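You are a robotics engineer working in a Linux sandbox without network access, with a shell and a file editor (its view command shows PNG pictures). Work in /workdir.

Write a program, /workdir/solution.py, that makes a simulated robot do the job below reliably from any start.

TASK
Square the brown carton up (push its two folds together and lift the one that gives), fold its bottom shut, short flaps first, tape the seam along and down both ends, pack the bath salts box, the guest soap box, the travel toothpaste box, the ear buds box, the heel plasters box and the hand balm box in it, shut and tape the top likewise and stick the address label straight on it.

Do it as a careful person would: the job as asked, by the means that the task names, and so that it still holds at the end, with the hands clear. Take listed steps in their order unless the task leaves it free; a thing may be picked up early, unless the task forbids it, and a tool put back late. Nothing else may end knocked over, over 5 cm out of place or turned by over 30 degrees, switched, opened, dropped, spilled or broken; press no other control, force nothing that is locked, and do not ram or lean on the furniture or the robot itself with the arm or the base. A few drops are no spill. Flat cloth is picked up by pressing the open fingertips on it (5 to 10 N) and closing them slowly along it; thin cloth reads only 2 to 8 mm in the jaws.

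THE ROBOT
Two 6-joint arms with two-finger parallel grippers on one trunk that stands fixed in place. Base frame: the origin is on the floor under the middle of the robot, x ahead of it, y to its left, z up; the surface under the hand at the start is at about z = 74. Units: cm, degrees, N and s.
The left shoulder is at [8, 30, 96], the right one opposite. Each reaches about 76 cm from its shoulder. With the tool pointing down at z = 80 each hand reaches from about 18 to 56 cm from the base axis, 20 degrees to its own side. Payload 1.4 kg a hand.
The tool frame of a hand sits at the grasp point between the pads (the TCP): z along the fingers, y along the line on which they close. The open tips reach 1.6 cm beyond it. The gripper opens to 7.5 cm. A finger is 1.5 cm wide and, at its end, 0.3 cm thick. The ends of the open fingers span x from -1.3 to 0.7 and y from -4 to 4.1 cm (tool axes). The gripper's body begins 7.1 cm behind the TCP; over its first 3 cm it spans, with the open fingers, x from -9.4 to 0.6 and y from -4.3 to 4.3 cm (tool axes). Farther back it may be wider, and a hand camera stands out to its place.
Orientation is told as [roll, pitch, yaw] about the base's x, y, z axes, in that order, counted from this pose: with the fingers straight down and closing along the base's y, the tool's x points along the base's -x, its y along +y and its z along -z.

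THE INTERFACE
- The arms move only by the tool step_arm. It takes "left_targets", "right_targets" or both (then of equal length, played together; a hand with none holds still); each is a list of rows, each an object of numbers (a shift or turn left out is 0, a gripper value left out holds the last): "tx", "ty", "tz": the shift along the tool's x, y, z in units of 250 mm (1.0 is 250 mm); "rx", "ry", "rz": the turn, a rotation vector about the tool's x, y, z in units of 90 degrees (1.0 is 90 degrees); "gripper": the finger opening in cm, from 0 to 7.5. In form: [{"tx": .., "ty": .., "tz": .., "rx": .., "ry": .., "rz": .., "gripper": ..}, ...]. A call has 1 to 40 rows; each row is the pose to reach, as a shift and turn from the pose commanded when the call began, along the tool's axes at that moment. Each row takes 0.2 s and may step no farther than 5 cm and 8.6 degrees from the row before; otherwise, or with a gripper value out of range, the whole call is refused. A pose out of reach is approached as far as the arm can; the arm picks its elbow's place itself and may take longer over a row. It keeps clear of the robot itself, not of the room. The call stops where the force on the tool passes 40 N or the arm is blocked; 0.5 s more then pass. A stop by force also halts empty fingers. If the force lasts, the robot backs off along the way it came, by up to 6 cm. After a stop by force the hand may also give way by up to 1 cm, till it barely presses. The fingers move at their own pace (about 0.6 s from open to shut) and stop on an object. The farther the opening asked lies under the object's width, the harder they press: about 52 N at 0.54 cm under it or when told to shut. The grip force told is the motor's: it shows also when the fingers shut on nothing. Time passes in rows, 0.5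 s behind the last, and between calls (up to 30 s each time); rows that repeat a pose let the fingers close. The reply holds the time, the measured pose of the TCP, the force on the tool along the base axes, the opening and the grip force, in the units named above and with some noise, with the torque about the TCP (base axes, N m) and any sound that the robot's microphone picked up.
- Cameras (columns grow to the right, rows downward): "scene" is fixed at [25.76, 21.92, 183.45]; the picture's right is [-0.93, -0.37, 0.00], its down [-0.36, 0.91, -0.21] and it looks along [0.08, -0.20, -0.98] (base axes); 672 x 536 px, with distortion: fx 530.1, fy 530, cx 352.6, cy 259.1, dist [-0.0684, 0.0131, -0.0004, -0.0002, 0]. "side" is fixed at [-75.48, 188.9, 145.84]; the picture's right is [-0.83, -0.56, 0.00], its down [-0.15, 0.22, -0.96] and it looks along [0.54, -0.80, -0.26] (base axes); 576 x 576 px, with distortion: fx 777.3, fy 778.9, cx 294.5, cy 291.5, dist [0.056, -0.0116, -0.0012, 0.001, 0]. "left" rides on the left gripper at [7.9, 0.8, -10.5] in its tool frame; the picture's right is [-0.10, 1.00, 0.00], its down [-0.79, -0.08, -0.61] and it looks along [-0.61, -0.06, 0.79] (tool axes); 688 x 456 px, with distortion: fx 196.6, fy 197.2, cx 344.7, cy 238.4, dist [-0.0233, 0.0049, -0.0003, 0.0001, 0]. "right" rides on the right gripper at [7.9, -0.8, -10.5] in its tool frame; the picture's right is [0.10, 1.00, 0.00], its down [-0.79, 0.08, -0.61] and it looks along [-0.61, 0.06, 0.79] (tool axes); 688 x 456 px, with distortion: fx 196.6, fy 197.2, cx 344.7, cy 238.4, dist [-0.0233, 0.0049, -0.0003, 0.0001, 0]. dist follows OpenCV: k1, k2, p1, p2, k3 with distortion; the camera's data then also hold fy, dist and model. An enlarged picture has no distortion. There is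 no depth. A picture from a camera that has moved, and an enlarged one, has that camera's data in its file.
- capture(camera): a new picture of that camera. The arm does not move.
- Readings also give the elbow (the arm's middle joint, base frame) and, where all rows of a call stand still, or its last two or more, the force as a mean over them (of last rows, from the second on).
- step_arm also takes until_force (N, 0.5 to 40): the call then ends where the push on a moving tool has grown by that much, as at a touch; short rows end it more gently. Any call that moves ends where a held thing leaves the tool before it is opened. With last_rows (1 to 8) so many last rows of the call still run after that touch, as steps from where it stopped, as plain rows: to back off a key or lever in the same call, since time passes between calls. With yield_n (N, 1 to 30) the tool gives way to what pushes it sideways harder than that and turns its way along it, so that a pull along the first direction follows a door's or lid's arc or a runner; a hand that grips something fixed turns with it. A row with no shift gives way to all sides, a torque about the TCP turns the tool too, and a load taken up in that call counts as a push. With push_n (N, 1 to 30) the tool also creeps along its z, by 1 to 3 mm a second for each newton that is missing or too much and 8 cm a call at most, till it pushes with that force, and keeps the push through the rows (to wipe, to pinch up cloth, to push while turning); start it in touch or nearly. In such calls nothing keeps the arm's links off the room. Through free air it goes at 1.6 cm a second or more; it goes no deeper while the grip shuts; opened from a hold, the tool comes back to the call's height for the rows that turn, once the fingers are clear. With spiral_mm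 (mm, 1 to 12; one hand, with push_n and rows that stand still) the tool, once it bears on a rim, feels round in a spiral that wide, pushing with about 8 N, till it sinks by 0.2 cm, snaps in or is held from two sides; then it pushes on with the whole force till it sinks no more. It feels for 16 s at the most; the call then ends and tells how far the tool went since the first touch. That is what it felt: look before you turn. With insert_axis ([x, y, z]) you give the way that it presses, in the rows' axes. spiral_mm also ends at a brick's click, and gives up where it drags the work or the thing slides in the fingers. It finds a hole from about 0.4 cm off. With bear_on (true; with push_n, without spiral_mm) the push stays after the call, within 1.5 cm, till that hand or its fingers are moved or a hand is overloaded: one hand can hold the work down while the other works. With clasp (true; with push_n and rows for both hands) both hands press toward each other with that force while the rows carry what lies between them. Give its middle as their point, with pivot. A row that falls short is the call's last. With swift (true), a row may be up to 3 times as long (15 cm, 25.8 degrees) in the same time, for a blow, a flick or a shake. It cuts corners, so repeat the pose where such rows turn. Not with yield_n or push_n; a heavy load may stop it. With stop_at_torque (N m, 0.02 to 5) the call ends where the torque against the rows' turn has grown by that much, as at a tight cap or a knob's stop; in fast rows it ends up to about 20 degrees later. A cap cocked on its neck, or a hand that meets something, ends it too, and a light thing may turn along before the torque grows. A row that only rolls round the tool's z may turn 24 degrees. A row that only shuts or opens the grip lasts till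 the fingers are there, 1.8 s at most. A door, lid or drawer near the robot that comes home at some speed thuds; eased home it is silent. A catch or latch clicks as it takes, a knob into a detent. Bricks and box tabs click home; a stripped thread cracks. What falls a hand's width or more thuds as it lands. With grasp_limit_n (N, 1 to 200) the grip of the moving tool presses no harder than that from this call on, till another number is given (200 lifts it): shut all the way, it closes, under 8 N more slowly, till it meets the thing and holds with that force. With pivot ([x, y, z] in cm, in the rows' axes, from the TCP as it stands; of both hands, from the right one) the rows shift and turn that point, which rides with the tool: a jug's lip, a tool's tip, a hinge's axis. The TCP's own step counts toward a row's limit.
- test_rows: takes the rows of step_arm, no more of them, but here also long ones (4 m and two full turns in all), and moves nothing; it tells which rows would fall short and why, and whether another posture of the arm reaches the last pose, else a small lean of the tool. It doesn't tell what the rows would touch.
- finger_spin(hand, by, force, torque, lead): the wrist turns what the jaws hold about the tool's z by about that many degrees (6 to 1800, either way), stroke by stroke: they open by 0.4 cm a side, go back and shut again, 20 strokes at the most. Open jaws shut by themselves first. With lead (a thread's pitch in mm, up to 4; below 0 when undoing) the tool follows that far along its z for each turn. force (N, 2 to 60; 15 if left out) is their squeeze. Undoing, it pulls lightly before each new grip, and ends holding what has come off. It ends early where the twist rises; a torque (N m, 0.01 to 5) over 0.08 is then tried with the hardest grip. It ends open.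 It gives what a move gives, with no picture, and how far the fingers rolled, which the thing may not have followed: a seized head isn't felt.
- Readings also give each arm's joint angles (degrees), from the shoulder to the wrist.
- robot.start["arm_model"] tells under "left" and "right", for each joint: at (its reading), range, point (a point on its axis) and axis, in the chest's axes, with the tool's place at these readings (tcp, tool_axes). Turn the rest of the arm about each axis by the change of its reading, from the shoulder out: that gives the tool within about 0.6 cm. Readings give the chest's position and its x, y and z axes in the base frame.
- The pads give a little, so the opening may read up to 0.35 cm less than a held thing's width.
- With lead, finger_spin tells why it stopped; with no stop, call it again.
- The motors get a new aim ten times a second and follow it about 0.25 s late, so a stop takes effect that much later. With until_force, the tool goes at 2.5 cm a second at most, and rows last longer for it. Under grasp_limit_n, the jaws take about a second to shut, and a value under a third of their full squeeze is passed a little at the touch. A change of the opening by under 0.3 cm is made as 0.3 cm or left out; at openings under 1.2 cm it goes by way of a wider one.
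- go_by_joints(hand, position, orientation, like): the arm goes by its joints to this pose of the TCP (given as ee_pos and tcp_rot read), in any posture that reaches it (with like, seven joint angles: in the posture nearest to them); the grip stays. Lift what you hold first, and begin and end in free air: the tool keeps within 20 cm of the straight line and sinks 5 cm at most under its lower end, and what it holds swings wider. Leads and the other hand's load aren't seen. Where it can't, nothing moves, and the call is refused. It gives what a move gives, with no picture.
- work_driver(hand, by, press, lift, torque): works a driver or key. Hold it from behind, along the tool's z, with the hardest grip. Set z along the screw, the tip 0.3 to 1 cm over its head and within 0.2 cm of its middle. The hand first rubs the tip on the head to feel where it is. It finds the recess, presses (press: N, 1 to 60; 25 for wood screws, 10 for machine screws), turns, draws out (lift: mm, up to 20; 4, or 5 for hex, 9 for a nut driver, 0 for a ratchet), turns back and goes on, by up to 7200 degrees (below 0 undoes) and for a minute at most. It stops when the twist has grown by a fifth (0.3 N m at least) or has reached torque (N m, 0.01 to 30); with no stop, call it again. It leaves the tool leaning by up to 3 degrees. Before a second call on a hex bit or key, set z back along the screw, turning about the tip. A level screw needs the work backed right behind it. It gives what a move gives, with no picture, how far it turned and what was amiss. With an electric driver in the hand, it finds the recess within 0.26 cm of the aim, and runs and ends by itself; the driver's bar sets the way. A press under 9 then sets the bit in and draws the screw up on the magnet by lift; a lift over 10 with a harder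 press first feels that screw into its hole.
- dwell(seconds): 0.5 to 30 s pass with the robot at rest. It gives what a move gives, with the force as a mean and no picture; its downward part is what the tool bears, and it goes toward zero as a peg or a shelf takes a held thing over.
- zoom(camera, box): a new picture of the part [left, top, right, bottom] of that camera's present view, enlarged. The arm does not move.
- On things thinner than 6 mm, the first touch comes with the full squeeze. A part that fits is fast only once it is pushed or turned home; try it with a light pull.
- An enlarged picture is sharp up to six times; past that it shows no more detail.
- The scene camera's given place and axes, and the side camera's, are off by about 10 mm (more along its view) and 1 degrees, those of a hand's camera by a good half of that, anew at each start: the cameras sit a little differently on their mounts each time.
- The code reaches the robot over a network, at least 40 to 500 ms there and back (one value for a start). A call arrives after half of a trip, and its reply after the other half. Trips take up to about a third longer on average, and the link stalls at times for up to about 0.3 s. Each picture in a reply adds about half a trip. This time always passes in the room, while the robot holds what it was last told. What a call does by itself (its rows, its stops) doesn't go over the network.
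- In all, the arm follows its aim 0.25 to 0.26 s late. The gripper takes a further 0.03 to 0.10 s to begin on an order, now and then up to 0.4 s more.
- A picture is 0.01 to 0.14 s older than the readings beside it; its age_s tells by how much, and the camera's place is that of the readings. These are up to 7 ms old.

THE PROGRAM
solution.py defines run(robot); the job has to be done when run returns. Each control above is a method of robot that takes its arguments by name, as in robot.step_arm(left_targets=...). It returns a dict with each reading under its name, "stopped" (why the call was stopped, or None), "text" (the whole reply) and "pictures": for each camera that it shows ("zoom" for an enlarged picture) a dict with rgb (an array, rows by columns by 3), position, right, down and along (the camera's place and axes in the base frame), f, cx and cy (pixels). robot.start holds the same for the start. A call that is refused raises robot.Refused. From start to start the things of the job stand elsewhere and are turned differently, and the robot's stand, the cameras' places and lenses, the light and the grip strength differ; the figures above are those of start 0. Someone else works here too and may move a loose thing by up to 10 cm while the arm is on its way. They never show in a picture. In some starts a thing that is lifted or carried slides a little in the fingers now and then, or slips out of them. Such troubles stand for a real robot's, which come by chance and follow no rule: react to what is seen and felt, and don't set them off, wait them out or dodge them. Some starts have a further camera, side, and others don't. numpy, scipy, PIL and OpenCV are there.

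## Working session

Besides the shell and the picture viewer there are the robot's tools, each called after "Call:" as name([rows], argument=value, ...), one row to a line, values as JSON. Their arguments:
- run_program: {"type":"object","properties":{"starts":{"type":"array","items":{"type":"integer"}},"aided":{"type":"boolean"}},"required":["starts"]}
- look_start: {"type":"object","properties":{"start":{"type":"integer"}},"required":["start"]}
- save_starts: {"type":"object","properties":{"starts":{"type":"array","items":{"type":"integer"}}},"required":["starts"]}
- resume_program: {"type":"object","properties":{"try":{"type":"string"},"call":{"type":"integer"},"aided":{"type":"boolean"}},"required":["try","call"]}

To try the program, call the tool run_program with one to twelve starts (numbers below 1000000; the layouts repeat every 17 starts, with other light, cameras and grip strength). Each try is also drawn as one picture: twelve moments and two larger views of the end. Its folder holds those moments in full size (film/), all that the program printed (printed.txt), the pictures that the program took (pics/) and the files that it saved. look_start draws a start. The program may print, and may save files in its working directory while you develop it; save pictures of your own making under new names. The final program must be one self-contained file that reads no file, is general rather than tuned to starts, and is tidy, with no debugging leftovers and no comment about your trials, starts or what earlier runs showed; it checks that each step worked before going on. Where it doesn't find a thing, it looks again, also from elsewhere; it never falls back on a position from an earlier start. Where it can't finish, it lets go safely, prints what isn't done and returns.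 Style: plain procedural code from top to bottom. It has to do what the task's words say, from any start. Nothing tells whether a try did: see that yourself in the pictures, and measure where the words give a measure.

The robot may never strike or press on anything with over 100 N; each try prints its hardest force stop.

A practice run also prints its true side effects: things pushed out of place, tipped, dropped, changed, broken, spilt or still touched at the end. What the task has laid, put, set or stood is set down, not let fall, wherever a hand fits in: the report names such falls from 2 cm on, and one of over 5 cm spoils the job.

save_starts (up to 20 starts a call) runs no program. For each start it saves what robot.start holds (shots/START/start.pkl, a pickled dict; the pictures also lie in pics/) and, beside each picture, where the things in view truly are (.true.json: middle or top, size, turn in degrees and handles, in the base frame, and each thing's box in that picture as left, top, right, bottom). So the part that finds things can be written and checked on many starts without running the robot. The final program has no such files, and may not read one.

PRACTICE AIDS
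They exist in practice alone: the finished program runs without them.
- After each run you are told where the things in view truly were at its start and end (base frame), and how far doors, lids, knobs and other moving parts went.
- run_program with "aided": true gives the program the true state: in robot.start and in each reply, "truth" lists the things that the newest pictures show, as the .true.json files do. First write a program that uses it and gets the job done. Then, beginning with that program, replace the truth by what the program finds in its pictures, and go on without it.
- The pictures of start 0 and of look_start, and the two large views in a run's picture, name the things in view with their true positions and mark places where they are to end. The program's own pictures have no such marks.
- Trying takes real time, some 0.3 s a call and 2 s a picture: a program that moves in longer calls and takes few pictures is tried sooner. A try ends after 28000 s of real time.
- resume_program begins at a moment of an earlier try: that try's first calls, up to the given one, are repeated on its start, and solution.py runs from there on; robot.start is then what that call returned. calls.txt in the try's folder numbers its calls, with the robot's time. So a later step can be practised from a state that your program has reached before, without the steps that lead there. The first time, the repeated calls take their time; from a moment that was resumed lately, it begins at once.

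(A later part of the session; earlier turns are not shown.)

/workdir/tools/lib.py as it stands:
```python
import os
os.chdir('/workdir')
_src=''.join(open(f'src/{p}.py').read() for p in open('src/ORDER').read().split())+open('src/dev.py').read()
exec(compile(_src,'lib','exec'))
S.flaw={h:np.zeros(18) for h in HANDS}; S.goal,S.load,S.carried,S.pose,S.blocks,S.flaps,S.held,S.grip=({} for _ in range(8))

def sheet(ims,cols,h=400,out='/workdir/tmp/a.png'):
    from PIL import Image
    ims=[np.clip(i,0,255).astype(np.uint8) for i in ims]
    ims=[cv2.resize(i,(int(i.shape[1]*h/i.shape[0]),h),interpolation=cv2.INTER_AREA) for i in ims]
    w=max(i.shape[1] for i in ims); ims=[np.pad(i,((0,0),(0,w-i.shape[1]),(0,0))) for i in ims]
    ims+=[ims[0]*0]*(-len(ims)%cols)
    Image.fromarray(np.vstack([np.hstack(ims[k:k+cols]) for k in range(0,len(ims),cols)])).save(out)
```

```bash
cd /workdir && cat src/pack.py
```

```text
# ---------------------------------------------------------------- moving and packing the boxes

# Each box's slot, in the order of packing: x, y, the box that lies under it, and its turn.
# Tall boxes stay near the middle, clear of the short flaps as these swing in.
SLOTS = {"heel plasters box": (7.0, 3.5, None, 0), "travel toothpaste box": (-4.8, -3.1, None, 0),
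         "guest soap box": (6.5, -2.3, None, 0), "bath salts box": (-1.1, 3.5, None, 0),
         "hand balm box": (-0.7, -4.3, "travel toothpaste box", 0), "ear buds box": (-0.5, 2.9, "bath salts box", 90)}
FLOOR, RELEASE_HEIGHT, BOX_SQUEEZE = -4.5, 1.2, 14


def box_size(name):
    return np.array(BOX_SIZES[name])


def box_block(name, pose):
    return block(pose[0], box_size(name) / 2, pose[1])


def box_balls(name):
    """Balls along a box's edges, in its own frame."""
    half = box_size(name) / 2 - 0.3
    steps = vec(*grid(np.linspace(-1, 1, 7), (-1, 0, 1), (-1, 1)))
    return np.array([(*(step * half), 0.3) for step in steps if (abs(step) == 1).sum() > 1])


def box_grips(name):
    """Ways to hold a box from above, in its own frame: anywhere along it, leaning, and across either side that fits."""
    length, width, height = box_size(name)
    place, lean, yaw = grid(np.linspace(-1, 1, 7), range(-72, 73, 6), range(0, 360, 180 if length > 6 else 90))
    R = aim(yaw, lean)
    tip = toward(yaw) * (place * (np.where(yaw % 180, width, length) / 2 - 1.5))[:, None] + (height / 2 - 1.4) * Z
    return tip - R @ TIP, R


def grip_width(name, grip):
    return abs(grip[1][..., 1]) @ box_size(name)


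def swayed(pose, grips, yaws, tilts):
    """The box's poses when it is turned a little about the grip, as the jaws will set it straight, and what that costs."""
    yaw, tilt = grid(yaws, tilts)
    across = axes_of(np.cross(grips[1][:, :, 1], Z), grips[1][:, :, 1], Z)[:, None]
    R = across @ turn(Z, yaw) @ turn(X, tilt) @ transposed(across)
    pivot = point_of(grips, TIP)[:, None] * (1, 1, 0)
    return compose(pose, (pivot - apply(R, pivot), R)), abs(yaw) / 45 + abs(tilt) / 25


def best_of_each(poses, scores):
    chosen = np.arange(len(scores)), scores.argmax(1)
    return pick(poses, chosen), scores[chosen]


def away_from(hand, place):
    return unit((place - arm_base(hand)) * (1, 1, 0))


def table_options(hand, name, pose, grips, yaws=(0,), tilts=(0,), without=()):
    """For each grip the hand's best pose at a box on the table, and its score."""
    boxes, cost = swayed(pose, grips, yaws, tilts)
    poses = compose(boxes, (grips[0][:, None], grips[1][:, None]))
    local = hand_balls(7.5)
    margins = np.minimum.reduce([margin(hand, poses, local, room(name, *without)[1:]), slack(hand, shifted(poses, 4 * Z)) / 6 + 0.5,
                                 slack(hand, shifted(poses, away_from(hand, pose[0]))) / 6 + 0.5])
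    fine = margins > -1
    balls = moved(local, pick(poses, fine))
    margins[fine] = np.minimum.reduce([margins[fine], 0.8 + clearance(balls, [TABLE_TOP]), 1.0 + 2 * clearance(balls, [box_block(name, pose)])])
    # Where the jaws meet the box askew, both have to land well short of its ends.
    seen = compose(invert(pose), poses)
    skew = np.minimum(abs(seen[1][..., :2, 1]).min(-1), 0.7)
    lengthwise = abs(np.cross(grips[1][:, :, 1], Z))
    to_end = (lengthwise * (box_size(name) / 2 - abs(point_of(grips, TIP)))).sum(-1)[:, None]
    short = 1.4 + grip_width(name, grips)[:, None] / 2 * skew / np.sqrt(1 - skew ** 2) - to_end
    return best_of_each(poses, np.minimum(margins, 1.5) - cost - 4 * np.maximum(short, 0))


def deck():
    """The open carton's frame for packing: at its floor, x to the robot's right."""
    along = -seam_direction()
    return S.pose["carton"][0] + FLOOR * Z, axes_of(along, np.cross(Z, along), Z)


def slot_pose(name, above=0.0):
    x, y, under, yaw = SLOTS[name]
    z = box_size(under)[2] if under else 0.0
    return compose(deck(), (vec(x, y, z + above + box_size(name)[2] / 2), turn(Z, yaw)))


def shaft(*without):
    """The room's blocks, with the open carton's walls and flaps made thick outward."""
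    rim = HIGH + FLAP - FLOOR
    walls = [block(side * (inner + 1.2) + rim / 2 * Z, (LONG + WIDE - inner + 1) * (1 - abs(side) - Z) + 1.2 * abs(side) + rim / 2 * Z)
             for axis, inner in ((X, LONG - WALL), (Y, WIDE - WALL)) for side in (axis, -axis)]
    return room(*CARTON_PARTS, *without) + blocks_at(deck(), walls)


def slot_options(name, grips):
    """For each grip the right hand's best pose to let go of a box in its slot, and its score."""
    boxes, cost = swayed(slot_pose(name, RELEASE_HEIGHT), grips, (0,), range(-24, 25, 3))
    poses = compose(boxes, (grips[0][:, None], grips[1][:, None]))
    margins = np.minimum(margin("right", poses, hand_balls(grip_width(name, grips).max() + 0.7), shaft(name)),
                         slack("right", shifted(poses, 5 * Z)) / 6 + 0.5)
    return best_of_each(poses, np.minimum(margins, 1.5) - 0.2 * cost - 0.03 * norm(grips[0][:, None, :2]))


def take_box(hand, name, pose, grip):
    fingers(**{hand: 7.5})
    go(hand, shifted(pose, 4 * Z))
    pose = compose(seen_from(hand, name), pose)
    S.awkward.add(name)
    move(**{hand: [shifted(pose, 3 * Z), pose]}, step=1.0, hold=1)
    require(norm(falls_short(hand)) < 1.5, f"the hand does not get at the {name}")
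    fingers(7, **{hand: 0}, grasp_limit_n=BOX_SQUEEZE)
    dbg('gap', gap(hand), grip_width(name, grip), falls_short(hand))
    require(-0.9 < gap(hand) - grip_width(name, grip) < 1.2, f"the fingers missed the {name}")
    S.awkward.discard(name)
    take_up(hand, name, grip, box_balls(name))
    S.taken_at = pose
    lift(4 * Z, hand, step=1.0)


def ease_of_taking(name, pose, *without):
    return max(table_options(hand, name, pose, box_grips(name), (0, -24, 24), (0, -12, 12), without)[1].max() for hand in HANDS)


def plan_pulls(name):
    """Ways to swing a box round by hooking the fingers over a side near one end: their worth, the ease of taking it
    then, the hand, its poses and the box's last pose."""
    start, (length, width, height), plans = S.pose[name], box_size(name), []
    lever, obstacles = length / 2 - 1.7, room(name, *CARTON_PARTS * int(S.shear < 55))[1:]
    lean, skew, roll = grid(range(0, 61, 6), range(-30, 31, 15), range(0, 360, 30))
    for hand, end, side in itertools.product(HANDS, (1, -1), (1, -1)):
        R = aim(90 * side + skew, lean, roll)
        hooks = vec(end * lever, side * (width / 2 + 0.5), height / 2) - R[:, :, 2] / R[:, 2:, 2] - R @ TIP, R
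        poses = compose(start, hooks)
        first = np.minimum.reduce([margin(hand, poses, hand_balls(0), room(name)),
                                   slack(hand, shifted(poses, away_from(hand, start[0]))) / 6 + 0.5,
                                   1 + 5 * clearance(moved(hand_balls(0, -2.0), poses), [box_block(name, start)])])
        for swing in (25, 40, 55) if first.max() > 0.2 else ():
            pivot, turns = -end * (length ** 2 + width ** 2) / 14 / lever * X, turn(Z, -end * side * np.linspace(0, swing, 4))
            boxes = compose(start, (pivot - turns @ pivot, turns))
            target = pick(boxes, -1)
            margins = np.minimum(first, margin(hand, compose(target, hooks), hand_balls(0), room(name)))
            scores = 2 * np.minimum(margins, 1.2) - abs(skew) / 60 - lean / 100
            if margins.max() > 0.2 and clearance(moved(box_balls(name), target), obstacles) > 0.5:
                ease = ease_of_taking(name, target)
                plans.append((scores.max() + 2 * ease - swing / 150, ease, hand, compose(boxes, pick(hooks, scores.argmax())), target))
    return plans


def pull_round(name, hand, poses, target):
    dbg('pull', name, hand, desc(hand, pick(poses, 0)), desc(hand, pick(poses, -1)), target[0], heading_of(target[1][:, 0]))
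    fingers(**{hand: 0})
    go(hand, shifted(pick(poses, 0), 4 * Z))
    path = list(zip(*compose(seen_from(hand, name), poses)))
    move(**{hand: [shifted(path[0], 3 * Z), *path, shifted(path[-1], 4 * Z)]}, step=0.7, swing=4.0)
    note(name, target)
    stand_by(hand)
    track()
    relocate(name)
    S.awkward.discard(name)


def make_takeable(name):
    relocate(name)
    for _ in range(3):
        ease = -9.0 if name in S.awkward else ease_of_taking(name, S.pose[name])
        plans = [plan for plan in plan_pulls(name) if plan[1] > ease + 0.3] if ease < 0.6 else []
        if not plans:
            return
        pull_round(name, *max(plans, key=lambda plan: plan[0])[2:])


def plan_shift(name, targets):
    """The hand, grip, poses and target with which a box is best taken to one of some places on the table, and the score."""
    grips, plans = box_grips(name), []
    for hand in HANDS:
        takes, scores = table_options(hand, name, S.pose[name], grips, (0, -12, 12, -24, 24), (0, -12, 12, -24, 24))
        best = np.argsort(0.1 * norm(grips[0][:, :2]) - scores)[:100]
        for (target, worth), half_turn in itertools.product(targets if scores.max() > -1.5 else (), (0, 180)):
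            target = target[0], target[1] @ turn(Z, half_turn)
            sets, also = table_options(hand, name, target, pick(grips, best))
            total = scores[best] + worth + 0.3 * also + 3 * np.minimum(also, 0.5) - 0.1 * norm(grips[0][best, :2])
            k = total.argmax()
            plans.append((total[k], hand, pick(grips, best[k]), pick(takes, best[k]), pick(sets, k), target))
            dbg(plans.append(plans.pop() + (scores[best[k]], also[k], worth)))
    require(plans, f"no hand reaches the {name}")
    return max(plans, key=lambda plan: plan[0])


def set_box_down(hand, pose, target):
    go(hand, shifted(pose, 3 * Z))
    move(**{hand: [with_tip(pose, -1.5 * Z)]}, step=0.8, hold=1)
    let_go(hand, target, 7.5)
    lift(4 * Z, hand)
    stand_by(hand)


def shift_box(name, targets):
    _, hand, grip, taking, setting, target, *info = plan_shift(name, targets)
    dbg('shift', name, hand, np.array(info), desc(hand, taking), desc(hand, setting), target[0])
    take_box(hand, name, taking, grip)
    set_box_down(hand, setting, target)
    relocate(name)


def lying(name, x, y, yaw):
    return vec(x, y, TABLE + box_size(name)[2] / 2), turn(Z, yaw)


def plan_packing(name, pose, grips, releases, scores):
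    """The grip and the poses with which the right hand best takes a box from a pose to its slot, and what that loses."""
    plans = []
    for half_turn in (0, 180):
        takes, also = table_options("right", name, (pose[0], pose[1] @ turn(Z, half_turn)), grips)
        total = 3 * (scores - scores.max()) + np.minimum(also - 1.0, 0) + 1.0
        k = total.argmax()
        plans.append((total[k], pick(grips, k), pick(takes, k), pick(releases, k)))
    return max(plans, key=lambda plan: plan[0])


def slot_choices(name):
    grips = box_grips(name)
    releases, scores = slot_options(name, grips)
    best = np.argsort(-scores)[:30]
    return pick(grips, best), pick(releases, best), scores[best]


def staging_places(name, choices):
    places = [lying(name, *place) for place in zip(*grid((40, 44, 48), (3, 7, 11), range(0, 180, 20)))]
    places = [place for place in places if clearance(moved(box_balls(name), place), room(name)[1:]) > 1.5]
    return [(place, plan_packing(name, place, *choices)[0]) for place in places]


def put_in_slot(name, release):
    """Lower the box that the right hand holds into its slot, also if it has slid in the fingers."""
    rim, planned = S.pose["carton"][0][2] + HIGH + FLAP, S.grip["right"]
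    way_in = way_out("right", release, riding("right"), shaft(), Z, lambda pose: pose[0][2] > rim + 8)
    go("right", way_in[-1])
    look_in_hand("right")
    grip = S.grip["right"]
    if norm(grip[0] - planned[0]) > 0.7 or angle_between(grip[1], planned[1]) > 7:
        releases, scores = slot_options(name, (grip[0][None], grip[1][None]))
        dbg('slid', grip[0] - planned[0], angle_between(grip[1], planned[1]), scores[0])
        require(scores[0] > -0.5, f"the {name} has slid in the fingers")
        release = pick(releases, 0)
        way_in = way_out("right", release, riding("right"), shaft(), Z, lambda pose: pose[0][2] > rim + 8)
    move(right=way_in[::-1], step=1.0, swing=4.0, hold=1)
    dbg(contents(name), 'hand off', where('right')[0] - release[0])
    opening = gap("right") + 0.8
    let_go("right", slot_pose(name), opening)
    S.packed.add(name)
    dbg(contents(name))
    move(right=way_out("right", release, hand_balls(opening), shaft(name), Z, lambda pose: pose[0][2] > rim + 3)[1:], step=1.5)


def pack_box(name):
    if name not in S.packed:
        make_takeable(name)
        choices = slot_choices(name)
        if plan_packing(name, S.pose[name], *choices)[0] < 0.5:
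            shift_box(name, staging_places(name, choices))
        score, grip, taking, release = plan_packing(name, S.pose[name], *choices)
        dbg('pack', name, score, choices[2][0], grip[0], desc('right', taking), desc('right', release))
        take_box("right", name, taking, grip)
        put_in_slot(name, release)
        stand_by("right")
    track()
    dbg(contents())
    dbg(record('packed', name))


def work_area():
    """Blocks over the places that the carton, the gun and the hands will need."""
    area = [block((49, -8, TABLE), (17, 19, 6)), block((48, -9, TABLE), (26, 8, 6), turn(Z, -29)),
            block(PACKING_SPOT[0], (15, 12, 6), turn(Z, PACKING_SPOT[1])), block((44, 7, TABLE), (10, 10, 6))]
    start, end = flat_place(S.pose["carton"]), squaring_place()
    for t in (0, 0.5, 1) if S.shear < 55 else ():
        place, heading = start[0] + t * (end[0] - start[0]), start[1] + t * wrap(end[1] - start[1])
        area += [block(place + 7.5 * toward(heading), half, turn(Z, heading)) for half in ((19.5, 13.2, 6), (24.5, 8, 6))]
    return area


def stays_in_reach(name, pose):
    """Whether a hand can take a box from this pose once the carton stands open for packing."""
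    carton, shut = standing(*PACKING_SPOT[0][:2], PACKING_SPOT[1], "top"), {(face, "bottom"): 90.0 for face in SHORT_FACES + LONG_FACES}
    return supposing(carton, lambda: ease_of_taking(name, pose), shut) > 0.45


def free_places(name):
    """Poses for a box beside the work, where the table is seen to be bare, and what each is worth."""
    view, found = shoot("scene")[0], []
    for x, y in zip(*grid(range(20, 70, 4), range(-60, 61, 4))):
        hand = "left" if y > 0 else "right"
        pose = lying(name, x, y, heading_of(vec(x, y, 0) - arm_base(hand)))
        balls = moved(box_balls(name), pose)
        bare = colour_votes([view], vec(*np.meshgrid(x + np.arange(-4, 5), y + np.arange(-4, 5)), TABLE), "table")[..., 0].mean()
        free = min(clearance(balls, room(name)[1:]) - 2, clearance(balls, work_area()))
        if free > 0.5 and bare > 0.7 and x > S.near_edge + 2:
            found.append((pose, min(free, 3) / 3 - norm(pose[0] - S.pose[name][0]) / 50 - abs(norm(pose[0] - arm_base(hand)) - 48) / 30))
    return sorted(found, key=lambda one: -one[1])


def move_aside(name):
    make_takeable(name)
    places = free_places(name)
    sides = [[place for place in places if place[0][0][1] * side > 0][:6] for side in SIDE.values()]
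    shift_box(name, [place for place in sides[0] + sides[1] if stays_in_reach(name, place[0])])


def in_the_way(name):
    """Whether a box lies in the way of the work, or would get out of reach behind it."""
    return clearance(moved(box_balls(name), S.pose[name]), work_area()) < 0 or not stays_in_reach(name, S.pose[name])
```

```bash
cd /workdir && cat src/fold.py
```

```text
# ---------------------------------------------------------------- folding flaps

TIP_BALL = vec(-0.2, 0, 1.1)
FORK, SPREAD = 3.5, 6.5
BREAK_ANGLES = (0, 15, 30, 45, 60, 75, 90)
BREAK_REACH = (6.0, 6.0, 6.2, 6.3, 6.0, 5.6, 5.3)
INTO_PINCH, OVER_FLAP = -1.2 * Z, 3.0 * Z


def with_tip(pose, push, tip=TIP_BALL):
    """The same pose, pushing with the fingertips."""
    return placed(point_of(pose, tip), pose[1], tip, push)


def facing(face):
    pair = SHORT_FACES if face in SHORT_FACES else LONG_FACES
    return pair[face == pair[0]]


def outward(face):
    return S.pose["carton"][1] @ wall_frame(face, S.shear)[1]


def seam_direction():
    """The way that the tape runs: along the carton, from the robot's right to its left."""
    along = S.pose["carton"][1][:, 0]
    return along * np.sign(along[1])


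def faces_for_hands(pair):
    """The face of a pair that lies on each hand's side."""
    left = max(pair, key=lambda face: outward(face)[1])
    return {"left": left, "right": facing(left)}


def note_flaps(pair, end, angle):
    S.flaps.update({(face, end): angle for face in pair})
    note_carton(S.pose["carton"])


def flap_spot(face, end, angle, reach=None):
    """Where the middle of the fingertips lies when they touch a flap's outer face, and that face's normal."""
    pose = compose(S.pose["carton"], flap_frame(face, end, angle, S.shear))
    reach = np.interp(angle, BREAK_ANGLES, BREAK_REACH) if reach is None else reach
    return point_of(pose, vec(0, reach, 0.6 + WALL / 2)), pose[1][:, 2]


def folded_with(face, end):
    """A flap and those that it comes to lie on."""
    return [(face, end)] + [(short, end) for short in SHORT_FACES if face in LONG_FACES]


def flap_blocks(face, end, angle):
    return blocks_at(S.pose["carton"], [flap_block(face, end, angle, S.shear)])


def touches(hand, spot, normal, touched, blocks, rival, R=ORIENTATIONS, opening=0.0):
    """All poses with the fingertips at a spot on some blocks' face, and their margins."""
    R = R[R[:, :, 2] @ normal < -0.25]
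    poses = spot - R @ TIP_BALL, R
    return poses, np.minimum(margin(hand, poses, hand_balls(opening, 1.0), blocks, rival),
                             3 * clearance(moved(hand_balls(opening, -1.0), poses), touched))


def best_touch(hand, spot, normal, rival, shifts=()):
    """The pose that presses most squarely on a spot of the carton and leaves room, also for these shifts, and its margin."""
    poses, margins = touches(hand, spot, normal, room(), room(*CARTON_PARTS), rival)
    margins = np.minimum.reduce([margins] + [slack(hand, shifted(poses, by)) / 6 for by in (4 * normal, *shifts)])
    k = np.argmax(np.minimum(margins, 2.0) - poses[1][:, :, 2] @ normal)
    return pick(poses, k), margins[k]


def ghost(spot, out):
    """Balls about where a hand will be that reaches for a spot from outside and above."""
    return np.array([(*(spot + d * unit(out + 1.5 * Z)), d / 3) for d in (1, 4, 8, 12)])


def push_flap(hand, face, end, path, tip, holding):
    """Fold a flap as hard as it takes, while the other hand backs the light carton."""
    helper, out = other(hand), outward(face)
    push, held = 4.0 if face in SHORT_FACES else 6.0, where(helper)[0]
    for pose, angle in zip(path[1:], BREAK_ANGLES[1:]):
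        normal = flap_spot(face, end, angle)[1]
        for _ in range(4):
            move(**{hand: [with_tip(pose, -push * normal, tip)], helper: [with_tip(holding, push * (normal @ out) * out)]}, step=1.0)
            slid = (where(helper)[0] - held) @ out
            lag = (point_of(where(hand), tip) - point_of(pose, tip) - slid * out) @ normal + 0.08 * push
            push = np.clip(push + 1.8 * (lag - 0.4), 2.0, 18.0)
            if lag < 1.0:
                break


def fork_tip(flip):
    return vec(-0.2, flip * (FORK / 2 + 0.15), 1.3)


def fork_options(hand, face, end, angle, flip, rival, leans):
    """Poses in which the open fingers straddle a flap at this angle and the outer one's pad bears on it, and their margins."""
    slant, lean = grid(range(-60, 61, 6), leans)
    c, s = cos_sin(slant)
    R = S.pose["carton"][1] @ flap_frame(face, end, lean)[1] @ tool(vec(s, -c, 0), flip * Z)
    spot, normal = flap_spot(face, end, angle)
    poses = spot - 0.3 * normal - R @ fork_tip(flip), R
    margins = margin(hand, poses, hand_balls(FORK), room(*folded_with(face, end)), rival)
    return poses, margins if angle else np.minimum(margins, slack(hand, shifted(poses, OVER_FLAP)) / 6 + 0.5)


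def plan_fork(hand, face, end, rival, first=(0,), later=range(-40, 1, 8)):
    """The pinch of a flap, the poses that fold it with the outer finger, and their least margin."""
    plans = [smoothest(hand, [fork_options(hand, face, end, angle, flip, rival, later if angle else first) for angle in BREAK_ANGLES])
             for flip in (1, -1)]
    path, least = max(plans, key=lambda plan: plan[1])
    return shifted(path[0], (FORK / 2 - 0.15 - WALL / 2) * outward(face) + INTO_PINCH), path, least


def fork_flap(hand, face, end, path, holding):
    """Let go of a pinched flap and fold it."""
    fingers(**{hand: FORK})
    move(**{hand: path[:1]}, step=1.0)
    push_flap(hand, face, end, path, fork_tip(np.sign(path[0][1][:, 1] @ outward(face))), holding)


def plan_short_breaks(end):
    """The right hand's pinch of its short flap, each hand's poses that fold its flap, and the least margin."""
    faces = faces_for_hands(SHORT_FACES)
    rival = ghost(flap_spot(faces["right"], end, 0)[0], np.zeros(3))
    pinch, paths, margins = {}, {}, {}
    for hand in ("left", "right", "left"):
        pinch[hand], paths[hand], margins[hand] = plan_fork(hand, faces[hand], end, rival)
        rival = body_balls(hand, pinch[hand], hand_balls(0))
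    return pinch["right"], paths, min(margins.values())


def break_short_flaps(end):
    """Fold the short flaps for the first time: the left one while the right one is pinched, which keeps the
    carton square, and the right one while the left hand backs the end wall."""
    faces = faces_for_hands(SHORT_FACES)
    pinch, paths, least = plan_short_breaks(end)
    dbg("break short", least.round(1), *[desc(h, paths[h][k]) for h in HANDS for k in (0, -1)])
    stop, out = flap_spot(faces["left"], end, 0, -0.9)
    fingers(left=FORK, right=5)
    go("left", shifted(paths["left"][0], OVER_FLAP + out))
    go("right", shifted(pinch, OVER_FLAP - INTO_PINCH))
    stayed("carton")
    move([shifted(paths["left"][0], out)], [pinch], step=1.0)
    fingers(5, right=0)
    pinched("right")
    fork_flap("left", faces["left"], end, paths["left"], pinch)
    dbg(fl('left'))
    move(paths["left"][:2:-1] + [shifted(paths["left"][3], 3 * Z)], [pinch], step=1.5)
    note_flaps([faces["left"]], end, 45.0)
    backing, also = best_touch("left", stop, out, np.vstack([body_balls("right", pose, hand_balls(FORK)) for pose in paths["right"]]))
    dbg("backing", also, desc("left", backing))
    fingers(left=0)
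    go("left", shifted(backing, 2.5 * out))
    move([backing], step=0.8)
    fork_flap("right", faces["right"], end, paths["right"], backing)
    dbg(fl('right'))
    move([backing, shifted(backing, 2.5 * out)], paths["right"][:2:-1] + [shifted(paths["right"][3], 3 * Z)], step=1.5)
    note_flaps([faces["right"]], end, 45.0)


OVERBEND = (20, 55, 90, 120, 148)


def plan_overbend(end):
    """For each hand the poses that press its short flap deep into the carton, and the least margin."""
    faces = faces_for_hands(SHORT_FACES)
    blocks = room(*[(face, end) for face in SHORT_FACES])
    rivals = [ghost(flap_spot(faces["right"], end, angle)[0], outward(faces["right"])) for angle in OVERBEND]
    paths, margins = {}, {}
    for hand in 2 * HANDS:
        face = faces[hand]
        paths[hand], margins[hand] = smoothest(hand, [
            touches(hand, *flap_spot(face, end, angle, 5.0 + (angle < 60)), flap_blocks(face, end, max(angle, 40)), blocks, rival)
            for angle, rival in zip(OVERBEND, rivals)])
        rivals = [body_balls(hand, pose, hand_balls(0, 1.0)) for pose in paths[hand]]
    return paths, min(margins.values())


def overbend_short_flaps(end):
    """Press both short flaps in so far and so long that they spring back to about level."""
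    faces = faces_for_hands(SHORT_FACES)
    paths, least = plan_overbend(end)
    dbg("overbend", least.round(1), *[desc(h, paths[h][k]) for h in HANDS for k in (0, -1)])
    fingers(left=0, right=0)
    for hand in HANDS:
        go(hand, paths[hand][0])
    move(**{hand: [with_tip(pose, -min(3, angle / 30) * flap_spot(faces[hand], end, angle)[1])
                   for pose, angle in zip(paths[hand], OVERBEND)] for hand in HANDS}, step=1.0)
    rest(20)
    dbg(fl("held"))
    move(**{hand: paths[hand][::-1] for hand in HANDS}, step=1.5)
    note_flaps(SHORT_FACES, end, 90.0)


def side_touches(spot, normal, touched, blocks, rival):
    """The right hand touches a long side with both fingers, side by side, so that the carton cannot swivel."""
    R = aim(heading_of(seam_direction()) - 90, np.arange(30, 80, 5), np.zeros(10))
    return touches("right", spot, normal, touched, blocks, rival, R, SPREAD)


def plan_long_breaks(end):
    """The left hand's pinch and poses for the far flap, the right one's for the near flap and wall, and the least margin."""
    faces = faces_for_hands(LONG_FACES)
    far, near = faces["left"], faces["right"]
    stop, out = flap_spot(near, end, 0, -0.8)
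    pinch, far_path, least = plan_fork("left", far, end, ghost(stop, 3 * out))
    rival = body_balls("left", pinch, hand_balls(0))
    _, near_path, also = plan_fork("right", near, end, rival, (-16, -24, -32), (-16, -24, -32))
    blocks = room("walls", *folded_with(near, end))
    backing, third = smoothest("right", [side_touches(stop + d * out, out, room(), blocks, rival) for d in (2.5, 0)])
    return pinch, far_path, near_path, backing, min(least, also, third)


def break_long_flaps(end):
    """Fold each long flap down and hold it till its crease gives; they spring back about half way."""
    faces = faces_for_hands(LONG_FACES)
    pinch, far_path, near_path, backing, least = plan_long_breaks(end)
    dbg("break long", least.round(1), desc("left", pinch), desc("left", far_path[-1]), desc("right", near_path[0]), desc("right", near_path[-1]), desc("right", backing[1]))
    fingers(left=5, right=FORK)
    go("left", shifted(pinch, OVER_FLAP - INTO_PINCH))
    go("right", shifted(near_path[0], OVER_FLAP + outward(faces["right"])))
    stayed("carton")
    move([pinch], [shifted(near_path[0], outward(faces["right"]))], step=1.0)
    fingers(5, left=0)
    pinched("left")
    fork_flap("right", faces["right"], end, near_path, pinch)
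    move([pinch], [with_tip(near_path[-1], -8 * Z)])
    rest(15)
    move(right=near_path[:0:-1], step=1.5)
    dbg(fl("back"))
    note_flaps([faces["right"]], end, 53.0)
    fingers(right=SPREAD)
    go("right", backing[0])
    move(right=backing[1:], step=0.8)
    fork_flap("left", faces["left"], end, far_path[:5], backing[1])
    move([far_path[3], far_path[2], shifted(far_path[2], 4 * Z)], backing[::-1], step=1.5)
    note_flaps([faces["left"]], end, 37.0)


def pinches(depth, alongs=(0.0,)):
    """Ways to pinch a flap, in its own frame: anywhere along it, slanted within its plane and either way round."""
    along, slant, flip = grid(alongs, range(-60, 61, 6), (1, -1))
    c, s = cos_sin(slant)
    return vec(along, FLAP - depth, 0), tool(vec(s, -c, 0), vec(0, 0, flip))


def carry_by_short_flaps(end, target):
    """Pinch both short flaps, set the carton down at a pose and pull it square."""
    faces = faces_for_hands(SHORT_FACES)
    start, grips, paths = S.pose["carton"], pinches(1.3), {}
    flaps = lambda hand, t: compose(between(start, target, t), flap_frame(faces[hand], end, 0, S.shear + t * (91 - S.shear)))
    for hand in HANDS:
        own = [one for name, blocks in carton_parts(S.flaps).items() if name != (faces[hand], end) for one in blocks]
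        first = compose(flaps(hand, 0), grips)
        margins = np.minimum.reduce([margin(hand, first, hand_balls(5), room((faces[hand], end))), slack(hand, shifted(first, OVER_FLAP - INTO_PINCH)) / 6,
                             margin(hand, compose(flaps(hand, 1), grips), hand_balls(3), room(*CARTON_PARTS) + blocks_at(target, own))])
        k = np.argmax(np.minimum(margins, 2.5) - abs(grips[1][:, 0, 2]))
        paths[hand] = [shifted(compose(flaps(hand, t), pick(grips, k)), 0.5 * Z * (0 < t < 1)) for t in np.linspace(0, 1, 7)]
        dbg('carry', hand, margins[k])
    fingers(left=5, right=5)
    for hand in HANDS:
        go(hand, shifted(paths[hand][0], OVER_FLAP - INTO_PINCH))
    stayed("carton")
    move(**{hand: paths[hand][:1] for hand in HANDS}, step=1.0)
    fingers(5, left=0, right=0)
    pinched(*HANDS)
    move(**paths, step=1.0, hold=2)
    fingers(left=4, right=4)
    lift(OVER_FLAP - INTO_PINCH, *HANDS)
    note_carton(target, 90.0)


def angles_of(pair, end):
    return np.array([S.flaps.get((face, end), 0.0) for face in pair])


def look_at_flaps(pair, end):
    stand_by(*HANDS)
    track(*[(face, end) for face in pair])
    return angles_of(pair, end)


def fold_short_flaps(end):
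    if angles_of(SHORT_FACES, end).min() < 25:
        break_short_flaps(end)
        look_at_flaps(SHORT_FACES, end)
    overbend_short_flaps(end)
    require(look_at_flaps(SHORT_FACES, end).min() > 72, "the short flaps do not stay down")
```

```bash
cd /workdir && cat src/shapes.py | sed -n 1,110p; cat tools/tr.py | head -60; ls runs/117_start46/ | head -40
```

```text
# ---------------------------------------------------------------- shapes and clearance

# Balls (x, y, z, radius) in the tool frame that cover a finger, y from its inner face, and the rest of the hand.
FINGER = np.array([
    (0.25, 0.15, 1.3, 0.3), (-0.6, 0.15, 1.3, 0.3), (0.2, 0.3, 0.2, 0.4), (-0.7, 0.3, 0.2, 0.4), (-1.6, 0.3, 0.2, 0.4),
    (0.1, 0.5, -1.2, 0.5), (-1.3, 0.5, -1.2, 0.5), (-2.7, 0.5, -1.2, 0.5), (-0.1, 0.8, -2.7, 0.75),
    (-2.0, 0.8, -2.7, 0.75), (-3.8, 0.8, -2.7, 0.75), (-0.3, 1.2, -4.3, 1.0), (-2.6, 1.2, -4.3, 1.0),
    (-4.9, 1.2, -4.3, 1.0), (-0.4, 1.7, -6.2, 1.1), (-2.5, 1.7, -6.2, 1.1), (-4.6, 1.7, -6.2, 1.1),
    (-6.6, 1.7, -6.0, 1.1), (-8.6, 1.7, -6.5, 1.1)])
PALM = np.array(
    [(x, y, -8.3, 1.3) for x in (-8.3, -5.7, -3.1, -0.5) for y in (-3.3, -1.1, 1.1, 3.3)]
    + [(-4.4, 0, -11.5, 3.0), (-4.4, 0, -14.5, 3.0), (-8.2, 0, -10.4, 1.8), (-4.4, 0, -17.0, 3.6)]
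    + [(x, 0, -12.6, 0.8) for x in (-0.5, 1.0, 2.5, 4.0, 5.5, 7.0)] + [(8.5, 0, -12.1, 2.0)])
TIP = vec(-0.2, 0, 1.6)


def moved(balls, pose):
    centres = pose[0][..., None, :] + balls[:, :3] @ transposed(pose[1])
    return np.concatenate([centres, np.broadcast_to(balls[:, 3:], centres.shape[:-1] + (1,))], -1)


def hand_balls(opening, behind=9.0):
    """Balls of the hand in its own frame, with only those of the fingers that lie behind a given z."""
    finger = FINGER[FINGER[:, 2] < behind] + (0, opening / 2, 0, 0)
    return np.vstack([finger, finger * (1, -1, 1, 1), PALM])


def arm_balls(hand, q):
    (shoulder, elbow, bend, wrist, centre, _), _ = arm_chain(hand, q)
    motor = centre + 6.5 * turn(Z, q[..., 0]) @ turn(Y, q[..., 1:4].sum(-1) - 180) @ X
    links = ((0.8 * shoulder + 0.2 * elbow, elbow, 4, 4.5), (elbow, bend, 1, 6.0), (elbow, elbow, 1, 7.5),
             (bend, wrist, 5, 4.2), (wrist, centre, 2, 3.9), (wrist, motor, 2, 3.1), (centre, motor, 2, 3.1))
    centres = np.stack([a + (b - a) * (k + 1) / n for a, b, n, _ in links for k in range(n)], -2)
    radii = np.array([[r] for _, _, n, r in links for _ in range(n)])
    return np.concatenate([centres, np.broadcast_to(radii, centres.shape[:-1] + (1,))], -1)


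def body_balls(hand, pose, local):
    """Balls of the whole arm, from those that ride with its tool."""
    return np.concatenate([moved(local, pose), arm_balls(hand, joints_at(hand, pose))], -2)


def block(centre, half, R=np.eye(3)):
    return np.asarray(centre, float), R, np.asarray(half, float)


def blocks_at(pose, blocks):
    return [(*compose(pose, one), one[2]) for one in blocks]


def clearance(balls, blocks):
    """The least distance between some balls and some blocks."""
    least = np.full(balls.shape[:-2], 99.0)
    points = balls[..., :3].reshape(-1, 3)
    low, high = points.min(0, initial=999), points.max(0, initial=-999)
    for centre, R, half in blocks:
        if (abs(centre - (low + high) / 2) < abs(R) @ half + (high - low) / 2 + 9).all():
            x, y, z = abs(R.T @ (points - centre).T) - half[:, None]
            outside = np.sqrt(np.maximum(x, 0) ** 2 + np.maximum(y, 0) ** 2 + np.maximum(z, 0) ** 2)
            distance = outside + np.minimum(np.maximum(x, np.maximum(y, z)), 0)
            least = np.minimum(least, (distance.reshape(balls.shape[:-1]) - balls[..., 3]).min(-1))
    return least


def apart(a, b):
    """The least distance between some balls and one set of others."""
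    least, p = np.full(a.shape[:-2], 99.0), a[..., :3]
    for some in np.array_split(b, 1 + len(b) * a.size // 8000000):
        squares = (p * p).sum(-1)[..., None] + (some[:, :3] ** 2).sum(-1) - 2 * p @ some[:, :3].T
        least = np.minimum(least, (np.sqrt(np.maximum(squares, 0)) - a[..., 3:] - some[:, 3]).min((-1, -2), initial=99))
    return least


TABLE_TOP = block((70, 0, TABLE - 5), (55, 90, 5))
STAND = block((0, 0, 86.3), (18.5, 42.5, 3.2))
MAST = block((-2.5, 0, 125), (4, 4, 40))

# The carton's frame: x to its right wall, y to its front wall, z to its top. Its shear is 90 when square.
WALL = 0.35
LONG, WIDE, HIGH = 11.35, 7.85, 5.05
FLAP = 7.55
SHORT_FACES, LONG_FACES = ("left", "right"), ("back", "front")
ENDS = {"top": 1.0, "bottom": -1.0}


def wall_frame(face, shear=90.0):
    """A wall's middle and its outward normal in the carton's frame."""
    c, s = cos_sin(shear)
    sign = 1.0 if face in ("right", "front") else -1.0
    inner, out = ((LONG - WALL) * X, np.array([s, c, 0])) if face in SHORT_FACES else ((WIDE - WALL) * np.array([-c, s, 0]), Y)
    return sign * (inner + WALL / 2 * out), sign * out


def flap_frame(face, end, angle, shear=90.0):
    """A flap's pose in the carton's frame: x along its hinge, y to its free edge, z out of its outer face."""
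    middle, out = wall_frame(face, shear)
    up = ENDS[end] * Z
    c, s = cos_sin(vec(angle))
    edge, normal = c * up - s * out, c * out + s * up
    return middle + up * (HIGH - WALL * (face in SHORT_FACES)), axes_of(np.cross(edge, normal), edge, normal)


def flap_block(face, end, angle, shear=90.0):
    hinge, axes = flap_frame(face, end, angle, shear)
    return block(hinge + axes[:, 1] * FLAP / 2, (7.2 if face in SHORT_FACES else 10.7, FLAP / 2, WALL / 2), axes)


def carton_parts(flaps, shear=90.0):
"""offline replay of recorded carton tracks"""
exec(open('/workdir/tools/lib.py').read())
import glob,sys,copy
def load_rec(f):
    global views_of
    L=pickle.load(open(f,'rb')); S.__dict__.update(copy.deepcopy(L['prior'])); S.robot=None
    V=[]
    for r in L['rec'][:3]:
        S.now=r['now']; V.append(_make_view(r['camera'],dict(r['pic'],rgb=cv2.imdecode(r['pic']['rgb'],1))))
    views_of=lambda name:V
    return L,V,carton_truth(L['truth'])
calls.txt
ck_01.pkl
ck_02.pkl
ck_03.pkl
ck_04.pkl
ck_05.pkl
ck_06.pkl
ck_07.pkl
ck_08.pkl
ck_09.pkl
ck_10.pkl
ck_11.pkl
ck_12.pkl
ck_13.pkl
ck_14.pkl
ck_15.pkl
ck_16.pkl
ck_end.pkl
film
film.png
log.txt
pics
printed.txt
rec_0066_relocate.pkl
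rec_0070_relocate.pkl
rec_0082_relocate.pkl
rec_0085_relocate.pkl
rec_0100_relocate.pkl
rec_0102_relocate.pkl
rec_0116_relocate.pkl
rec_0119_relocate.pkl
rec_0127_track.pkl
rec_0133_relocate.pkl
rec_0141_relocate.pkl
rec_0153_relocate.pkl
rec_0157_track.pkl
rec_0166_track.pkl
rec_0184_track.pkl
rec_0187_relocate.pkl
rec_0201_relocate.pkl
```

```bash
cd /workdir && grep -n "BOX_SIZES =" -A4 src/*.py | head; grep -n "contents\|heel\|hand balm\|ear buds" runs/117_start46/log.txt | tail -22 | cut -c1-420; cat tools/lib.py
```

```text
src/find.py:14:BOX_SIZES = {"heel plasters box": (7.5, 5.0, 2.4), "travel toothpaste box": (11.5, 3.4, 2.8), "guest soap box": (8.2, 5.2, 3.0),
src/find.py-15-             "bath salts box": (8.8, 5.2, 4.0), "hand balm box": (5.6, 4.8, 4.0), "ear buds box": (7.8, 4.8, 3.8)}
src/find.py-16-BOX_COLOURS = ("red pink", "white green", "purple", "white pink", "yellow", "blue pink")
src/find.py-17-LABEL = block((0, 0, 0), (3.8, 5.7, 0.02))
src/find.py-18-THINGS = {
50:188 shift hand balm box right [1.5 1.5 0.6] (hd -8 lean 48 q [-27.   2.  -1.]) (hd -11 lean 48 q [-20.   1.  -2.]) [ 56. -40.  76.]
216:640 SEEN heel  -0.0,0.2,-1 moved 0.1
217:640 shift heel plasters box left [1.5 1.5 1. ] (hd 12 lean 18 q [26.  1.  3.]) (hd 0 lean 18 q [ 27.  -9. -31.]) [40.   7.  75.2]
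220:654 SEEN heel  -0.1,0.0,0 moved 0.4
221:654 pack heel plasters box 1.0 0.6 [-1.1  0.   1. ] (hd 0 lean 36 q [19. 28. 47.]) (hd -38 lean 41 q [ 8. 35. 85.])
225:664 INHAND heel plasters box prior [ 0.1 -0.1  0. ] seen [ 0.2 -0.4  0.1] turned 0.1
226:665 in: heel  [-0.1 -0.3  1.3] -0 21 hand off [-0.1  0.2 -0. ]
227:666 in: heel  [-0.1  0.  -0. ] -1 0
229:671 in: heel  [-0.1  0.  -0. ] -1 0
230:DONE pack the heel plasters box cpu 5 == checkpoint 11 at call 674 t=1612.9
245:709 in: heel  [-0.1  0.1 -0. ] -1 0 | trave [ 0.4 -0.5 -0. ] -0 0
270:768 in: heel  [-0.  0. -0.] -1 0 | trave [ 0.4 -0.4 -0. ] 0 0 | guest [-0.6 -0.3 -0. ] 0 0
286:807 in: heel  [ 0.  0. -0.] 0 0 | trave [ 0.4 -0.4 -0. ] 0 0 | guest [-0.5 -0.4 -0. ] 2 0 | bath  [-0.1 -0.7 -0.1] 1 3
289:812 pack hand balm box 1.0 1.5 [-0.   0.1  2.2] (hd 0 lean 0 q [ 67.   0. -86.]) (hd 0 lean 0 q [52. -0. -4.])
293:822 INHAND hand balm box prior [ 0.4  0.2 -0.4] seen [ 0.3  0.2 -0. ] turned 1.0
297:830 in: heel  [ 0.  0. -0.] -0 0 | trave [ 0.4 -0.4 -0. ] -0 0 | guest [-0.5 -0.4 -0. ] 2 0 | bath  [-0.1 -0.7 -0.1] 1 3 | hand  [-0.3 -0.4  0.1] 1 2
298:DONE pack the hand balm box cpu 3 == checkpoint 15 at call 833 t=1943.8
300:836 shift ear buds box left [1.5 1.5 1. ] (hd -3 lean 24 q [17.  1.  2.]) (hd -0 lean 24 q [ 21. -12. -31.]) [40.   7.  75.9]
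304:850 pack ear buds box 1.0 0.4 [-3.2  0.   1.9] (hd 1 lean 24 q [35. 19. 49.]) (hd 25 lean 24 q [22. -1. -4.])
308:859 INHAND ear buds box prior [0.2 0.1 0.1] seen [0.5 0.  0.1] turned 0.7
312:867 in: heel  [ 0.  0. -0.] 1 0 | trave [ 0.4 -0.4 -0. ] 0 0 | guest [-0.5 -0.4 -0. ] 2 0 | bath  [-0.1 -0.7 -0.1] 1 3 | hand  [-0.3 -0.4  0.1] 1 2 | ear b [ 0.  -0.6 -0.1] -1 3
313:DONE pack the ear buds box cpu 5 == checkpoint 16 at call 870 t=2018.8
import os
os.chdir('/workdir')
_src=''.join(open(f'src/{p}.py').read() for p in open('src/ORDER').read().split())+open('src/dev.py').read()
exec(compile(_src,'lib','exec'))
S.flaw={h:np.zeros(18) for h in HANDS}; S.goal,S.load,S.carried,S.pose,S.blocks,S.flaps,S.held,S.grip=({} for _ in range(8))

def sheet(ims,cols,h=400,out='/workdir/tmp/a.png'):
    from PIL import Image
    ims=[np.clip(i,0,255).astype(np.uint8) for i in ims]
    ims=[cv2.resize(i,(int(i.shape[1]*h/i.shape[0]),h),interpolation=cv2.INTER_AREA) for i in ims]
    w=max(i.shape[1] for i in ims); ims=[np.pad(i,((0,0),(0,w-i.shape[1]),(0,0))) for i in ims]
    ims+=[ims[0]*0]*(-len(ims)%cols)
    Image.fromarray(np.vstack([np.hstack(ims[k:k+cols]) for k in range(0,len(ims),cols)])).save(out)
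```

```bash
cd /workdir && cat src/plan.py | sed -n 1,190p
```

```text
# ---------------------------------------------------------------- planning

PARK = {hand: (vec(15, 58 * SIDE[hand], 100), aim(70 * SIDE[hand], 30)) for hand in HANDS}
WATCH = np.array([40.0, 10, 112, 70, 47, -87])
JOINT_SWEEP = np.array([1.0, 1.0, 0.8, 0.45, 0.35, 0.25])


def orientations():
    """Tool axes spread evenly over all that do not point upward."""
    rings = [(heading, lean) for lean in range(0, 85, 12)
             for heading in np.linspace(0, 360, 1 + int(30 * cos_sin(lean)[1]), endpoint=False)]
    return np.array([aim(heading, lean, heading + np.arange(0, 360, 15.0)) for heading, lean in rings]).reshape(-1, 3, 3)


ORIENTATIONS = orientations()


def room(*without):
    """The blocks of everything that stands about, but for the things named."""
    return [TABLE_TOP, STAND, MAST] + [one for name, blocks in S.blocks.items() if name not in without for one in blocks]


def riding(hand, opening=None):
    """The balls of a hand and of what it carries, in its own frame."""
    return np.vstack([hand_balls(gap(hand) if opening is None else opening), S.carried.get(hand, np.zeros((0, 4)))])


def arm_now(hand):
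    return body_balls(hand, where(hand), riding(hand))


def margin(hand, pose, local, blocks, neighbour=None):
    """How much room poses leave: to the joints' ends (a cm for six degrees), to blocks and to other balls."""
    result = np.array(slack(hand, pose) / 6)
    fine = result > 0
    if fine.any():
        balls = body_balls(hand, [np.broadcast_to(pose[0], fine.shape + (3,))[fine],
                                  np.broadcast_to(pose[1], fine.shape + (3, 3))[fine]], local)
        free = clearance(balls, blocks)
        if neighbour is not None:
            free = np.minimum(free, apart(balls, neighbour) - 1.0)
        result[fine] = np.minimum(result[fine], free)
    return np.where(fine, result, result - 5)


def smoothest(hand, stages):
    """From options (poses and their margins) for each stage of a move, the series that has room and turns least."""
    cost, last, trail = None, None, []
    for poses, margins in stages:
        own = np.maximum(2.0 - margins, 0) ** 2 + 20 * np.maximum(0.3 - margins, 0)
        kept = np.argsort(own)[:1500]
        q = joints_at(hand, pick(poses, kept))[:, 3:] / 30
        before = None
        if last is None:
            cost = own[kept]
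        else:
            way = (q * q).sum(1)[:, None] + (last * last).sum(1) - 2 * q @ last.T
            total = cost + way + way ** 2
            before = total.argmin(1)
            cost = total.min(1) + own[kept]
        trail.append((kept, before))
        last = q
    k, chosen = cost.argmin(), []
    for kept, before in reversed(trail):
        chosen.insert(0, kept[k])
        k = None if before is None else before[k]
    return [pick(poses, k) for (poses, _), k in zip(stages, chosen)], min(m[k] for (_, m), k in zip(stages, chosen))


def route(a, b, clear):
    """Joint angles that lead from a to b through free air: two trees of ways grow till they meet."""
    def span(p, q):
        return abs((q - p) * JOINT_SWEEP).sum(-1)

    def steps(p, q, size=2.5):
        return np.linspace(p, q, 2 + int(span(p, q) / size))[1:]

    def grow(tree, q):
        way = tree[np.argmin(span(np.array([way[-1] for way in tree]), q))]
        line = steps(way[-1], q)
        free = np.argmin(np.r_[clear(line), False])
        if free:
            tree.append(way + [line[-1 if free == len(line) else free * 2 // 3]])
        return free == len(line)

    def shortened(way):
        points, corners = [q for pair in zip(way, way[1:]) for q in steps(*pair, 12.0)], way[:1]
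        while points:
            k = next((k for k in range(len(points) - 1, 0, -1) if clear(steps(corners[-1], points[k])).all()), 0)
            corners, points = corners + [points[k]], points[k + 1:]
        return corners

    rng, trees = np.random.default_rng(0), [[[a]], [[b]]]
    for k in range(500):
        own, opposite = trees[k % 2], trees[1 - k % 2]
        if grow(own, opposite[-1][-1]):
            return shortened(shortened(trees[1][-1] + trees[0][-1][-2::-1])[::-1])[1:]
        samples = own[rng.integers(len(own))][-1] + rng.normal(0, rng.choice((4, 10, 22)), (12, 6)) / np.sqrt(JOINT_SWEEP)
        samples = np.clip(samples, JOINT_LOW + 4, JOINT_HIGH - 4)
        for q in samples[clear(samples)][:2]:
            grow(own, q)
    return []


def go(hand, pose, without=()):
    """Go to a pose by the joints, keeping clear of the room and of the other arm."""
    require(slack(hand, pose) > -2, "a place is out of reach")
    blocks, local = room(*without), riding(hand)
    neighbour = arm_now(other(hand))
    ends = np.array([joints_at(hand, aimed(hand)), joints_at(hand, pose)])

    def distance(q):
        poses = pose_at(hand, q)
        balls = body_balls(hand, poses, local)
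        return np.where(slack(hand, poses) > -3, np.minimum(clearance(balls, blocks), apart(balls, neighbour) - 1.0), -99)

    def clear(q):
        near_ends = at_ends + 0.15 * abs((q[:, None] - ends) * JOINT_SWEEP).sum(-1)
        return distance(q) >= np.minimum(wanted, near_ends.min(1))

    at_ends = distance(ends) - 0.3
    for wanted in (2.0, 1.3, 0.7, 0.1):
        corners = [ends[0]] + route(*ends, clear)
        if corners[1:]:
            break
    require(corners[1:], "the arm finds no free way")
    path = [pose_at(hand, q) for a, b in zip(corners, corners[1:]) for q in np.linspace(a, b, 2 + int(abs(b - a).max() / 4))[1:]]
    move(**{hand: path[:-1] + [pose]}, step=4.0, swing=7.5)
    if hand in S.unsure:
        reset_aim(hand)


def park(*hands):
    for hand in hands:
        go(hand, PARK[hand])


def posture(hand, q):
    """A hand's pose at joint angles that are told for the left arm."""
    return forward(hand, q * np.where(np.isin(range(6), (0, 4, 5)), SIDE[hand], 1))


def stand_by(*hands):
    """Wait beside the work, with the hand's camera on it."""
    for hand in hands:
        go(hand, posture(hand, WATCH))


def lift(by, *hands, step=2.0):
    move(**{hand: [shifted(aimed(hand)[:2], by)] for hand in hands}, step=step)


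def backed_off(pose, by=4.5):
    return pose[0] - by * pose[1][..., 2], pose[1]


def way_out(hand, pose, local, blocks, way, far_enough):
    """Poses that take a hand out of a tight place, each where it has most room."""
    rng, path = np.random.default_rng(0), [pose[:2]]
    shifts, spins = np.cross(rng.normal(0, 0.45, (300, 3)), way), rng.normal(0, 0.055, (300, 3))
    while not far_enough(path[-1]) and len(path) < 30:
        options = path[-1][0] + 1.2 * way + shifts, from_rotvec(spins) @ path[-1][1]
        margins = margin(hand, options, local, blocks, arm_now(other(hand)))
        path.append(pick(options, np.argmax(np.minimum(margins, 2.5) - 0.1 * norm(shifts) - norm(spins))))
    return path


def draw_back(hand):
    """Take a hand away from whatever it may touch."""
    start, local, blocks = where(hand), riding(hand), room()

    def free(pose):
        return norm(pose[0] - start[0]) > 3 and clearance(moved(local, pose), blocks) > 2.5

    paths = [way_out(hand, start, local, blocks, unit(up * Z - start[1][:, 2]), free)[:14] for up in (0.1, 1.0, 10.0)]
    best = max(paths, key=lambda path: sum(min(margin(hand, pose, local, blocks), 2.0) - 2.2 for pose in path))
    move(**{hand: list(itertools.takewhile(lambda pose: slack(hand, pose) > -3, best))}, step=1.2)


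def first_good(options, judge, enough=1.5):
    """The first option whose margin is enough, or else the one with the best."""
    judged = []
    for option in options:
        judged.append((judge(option), option))
        if judged[-1][0] >= enough:
            break
    dbg('first_good', len(judged), max(one[0] for one in judged))
    return max(judged, key=lambda one: one[0])[1]
```

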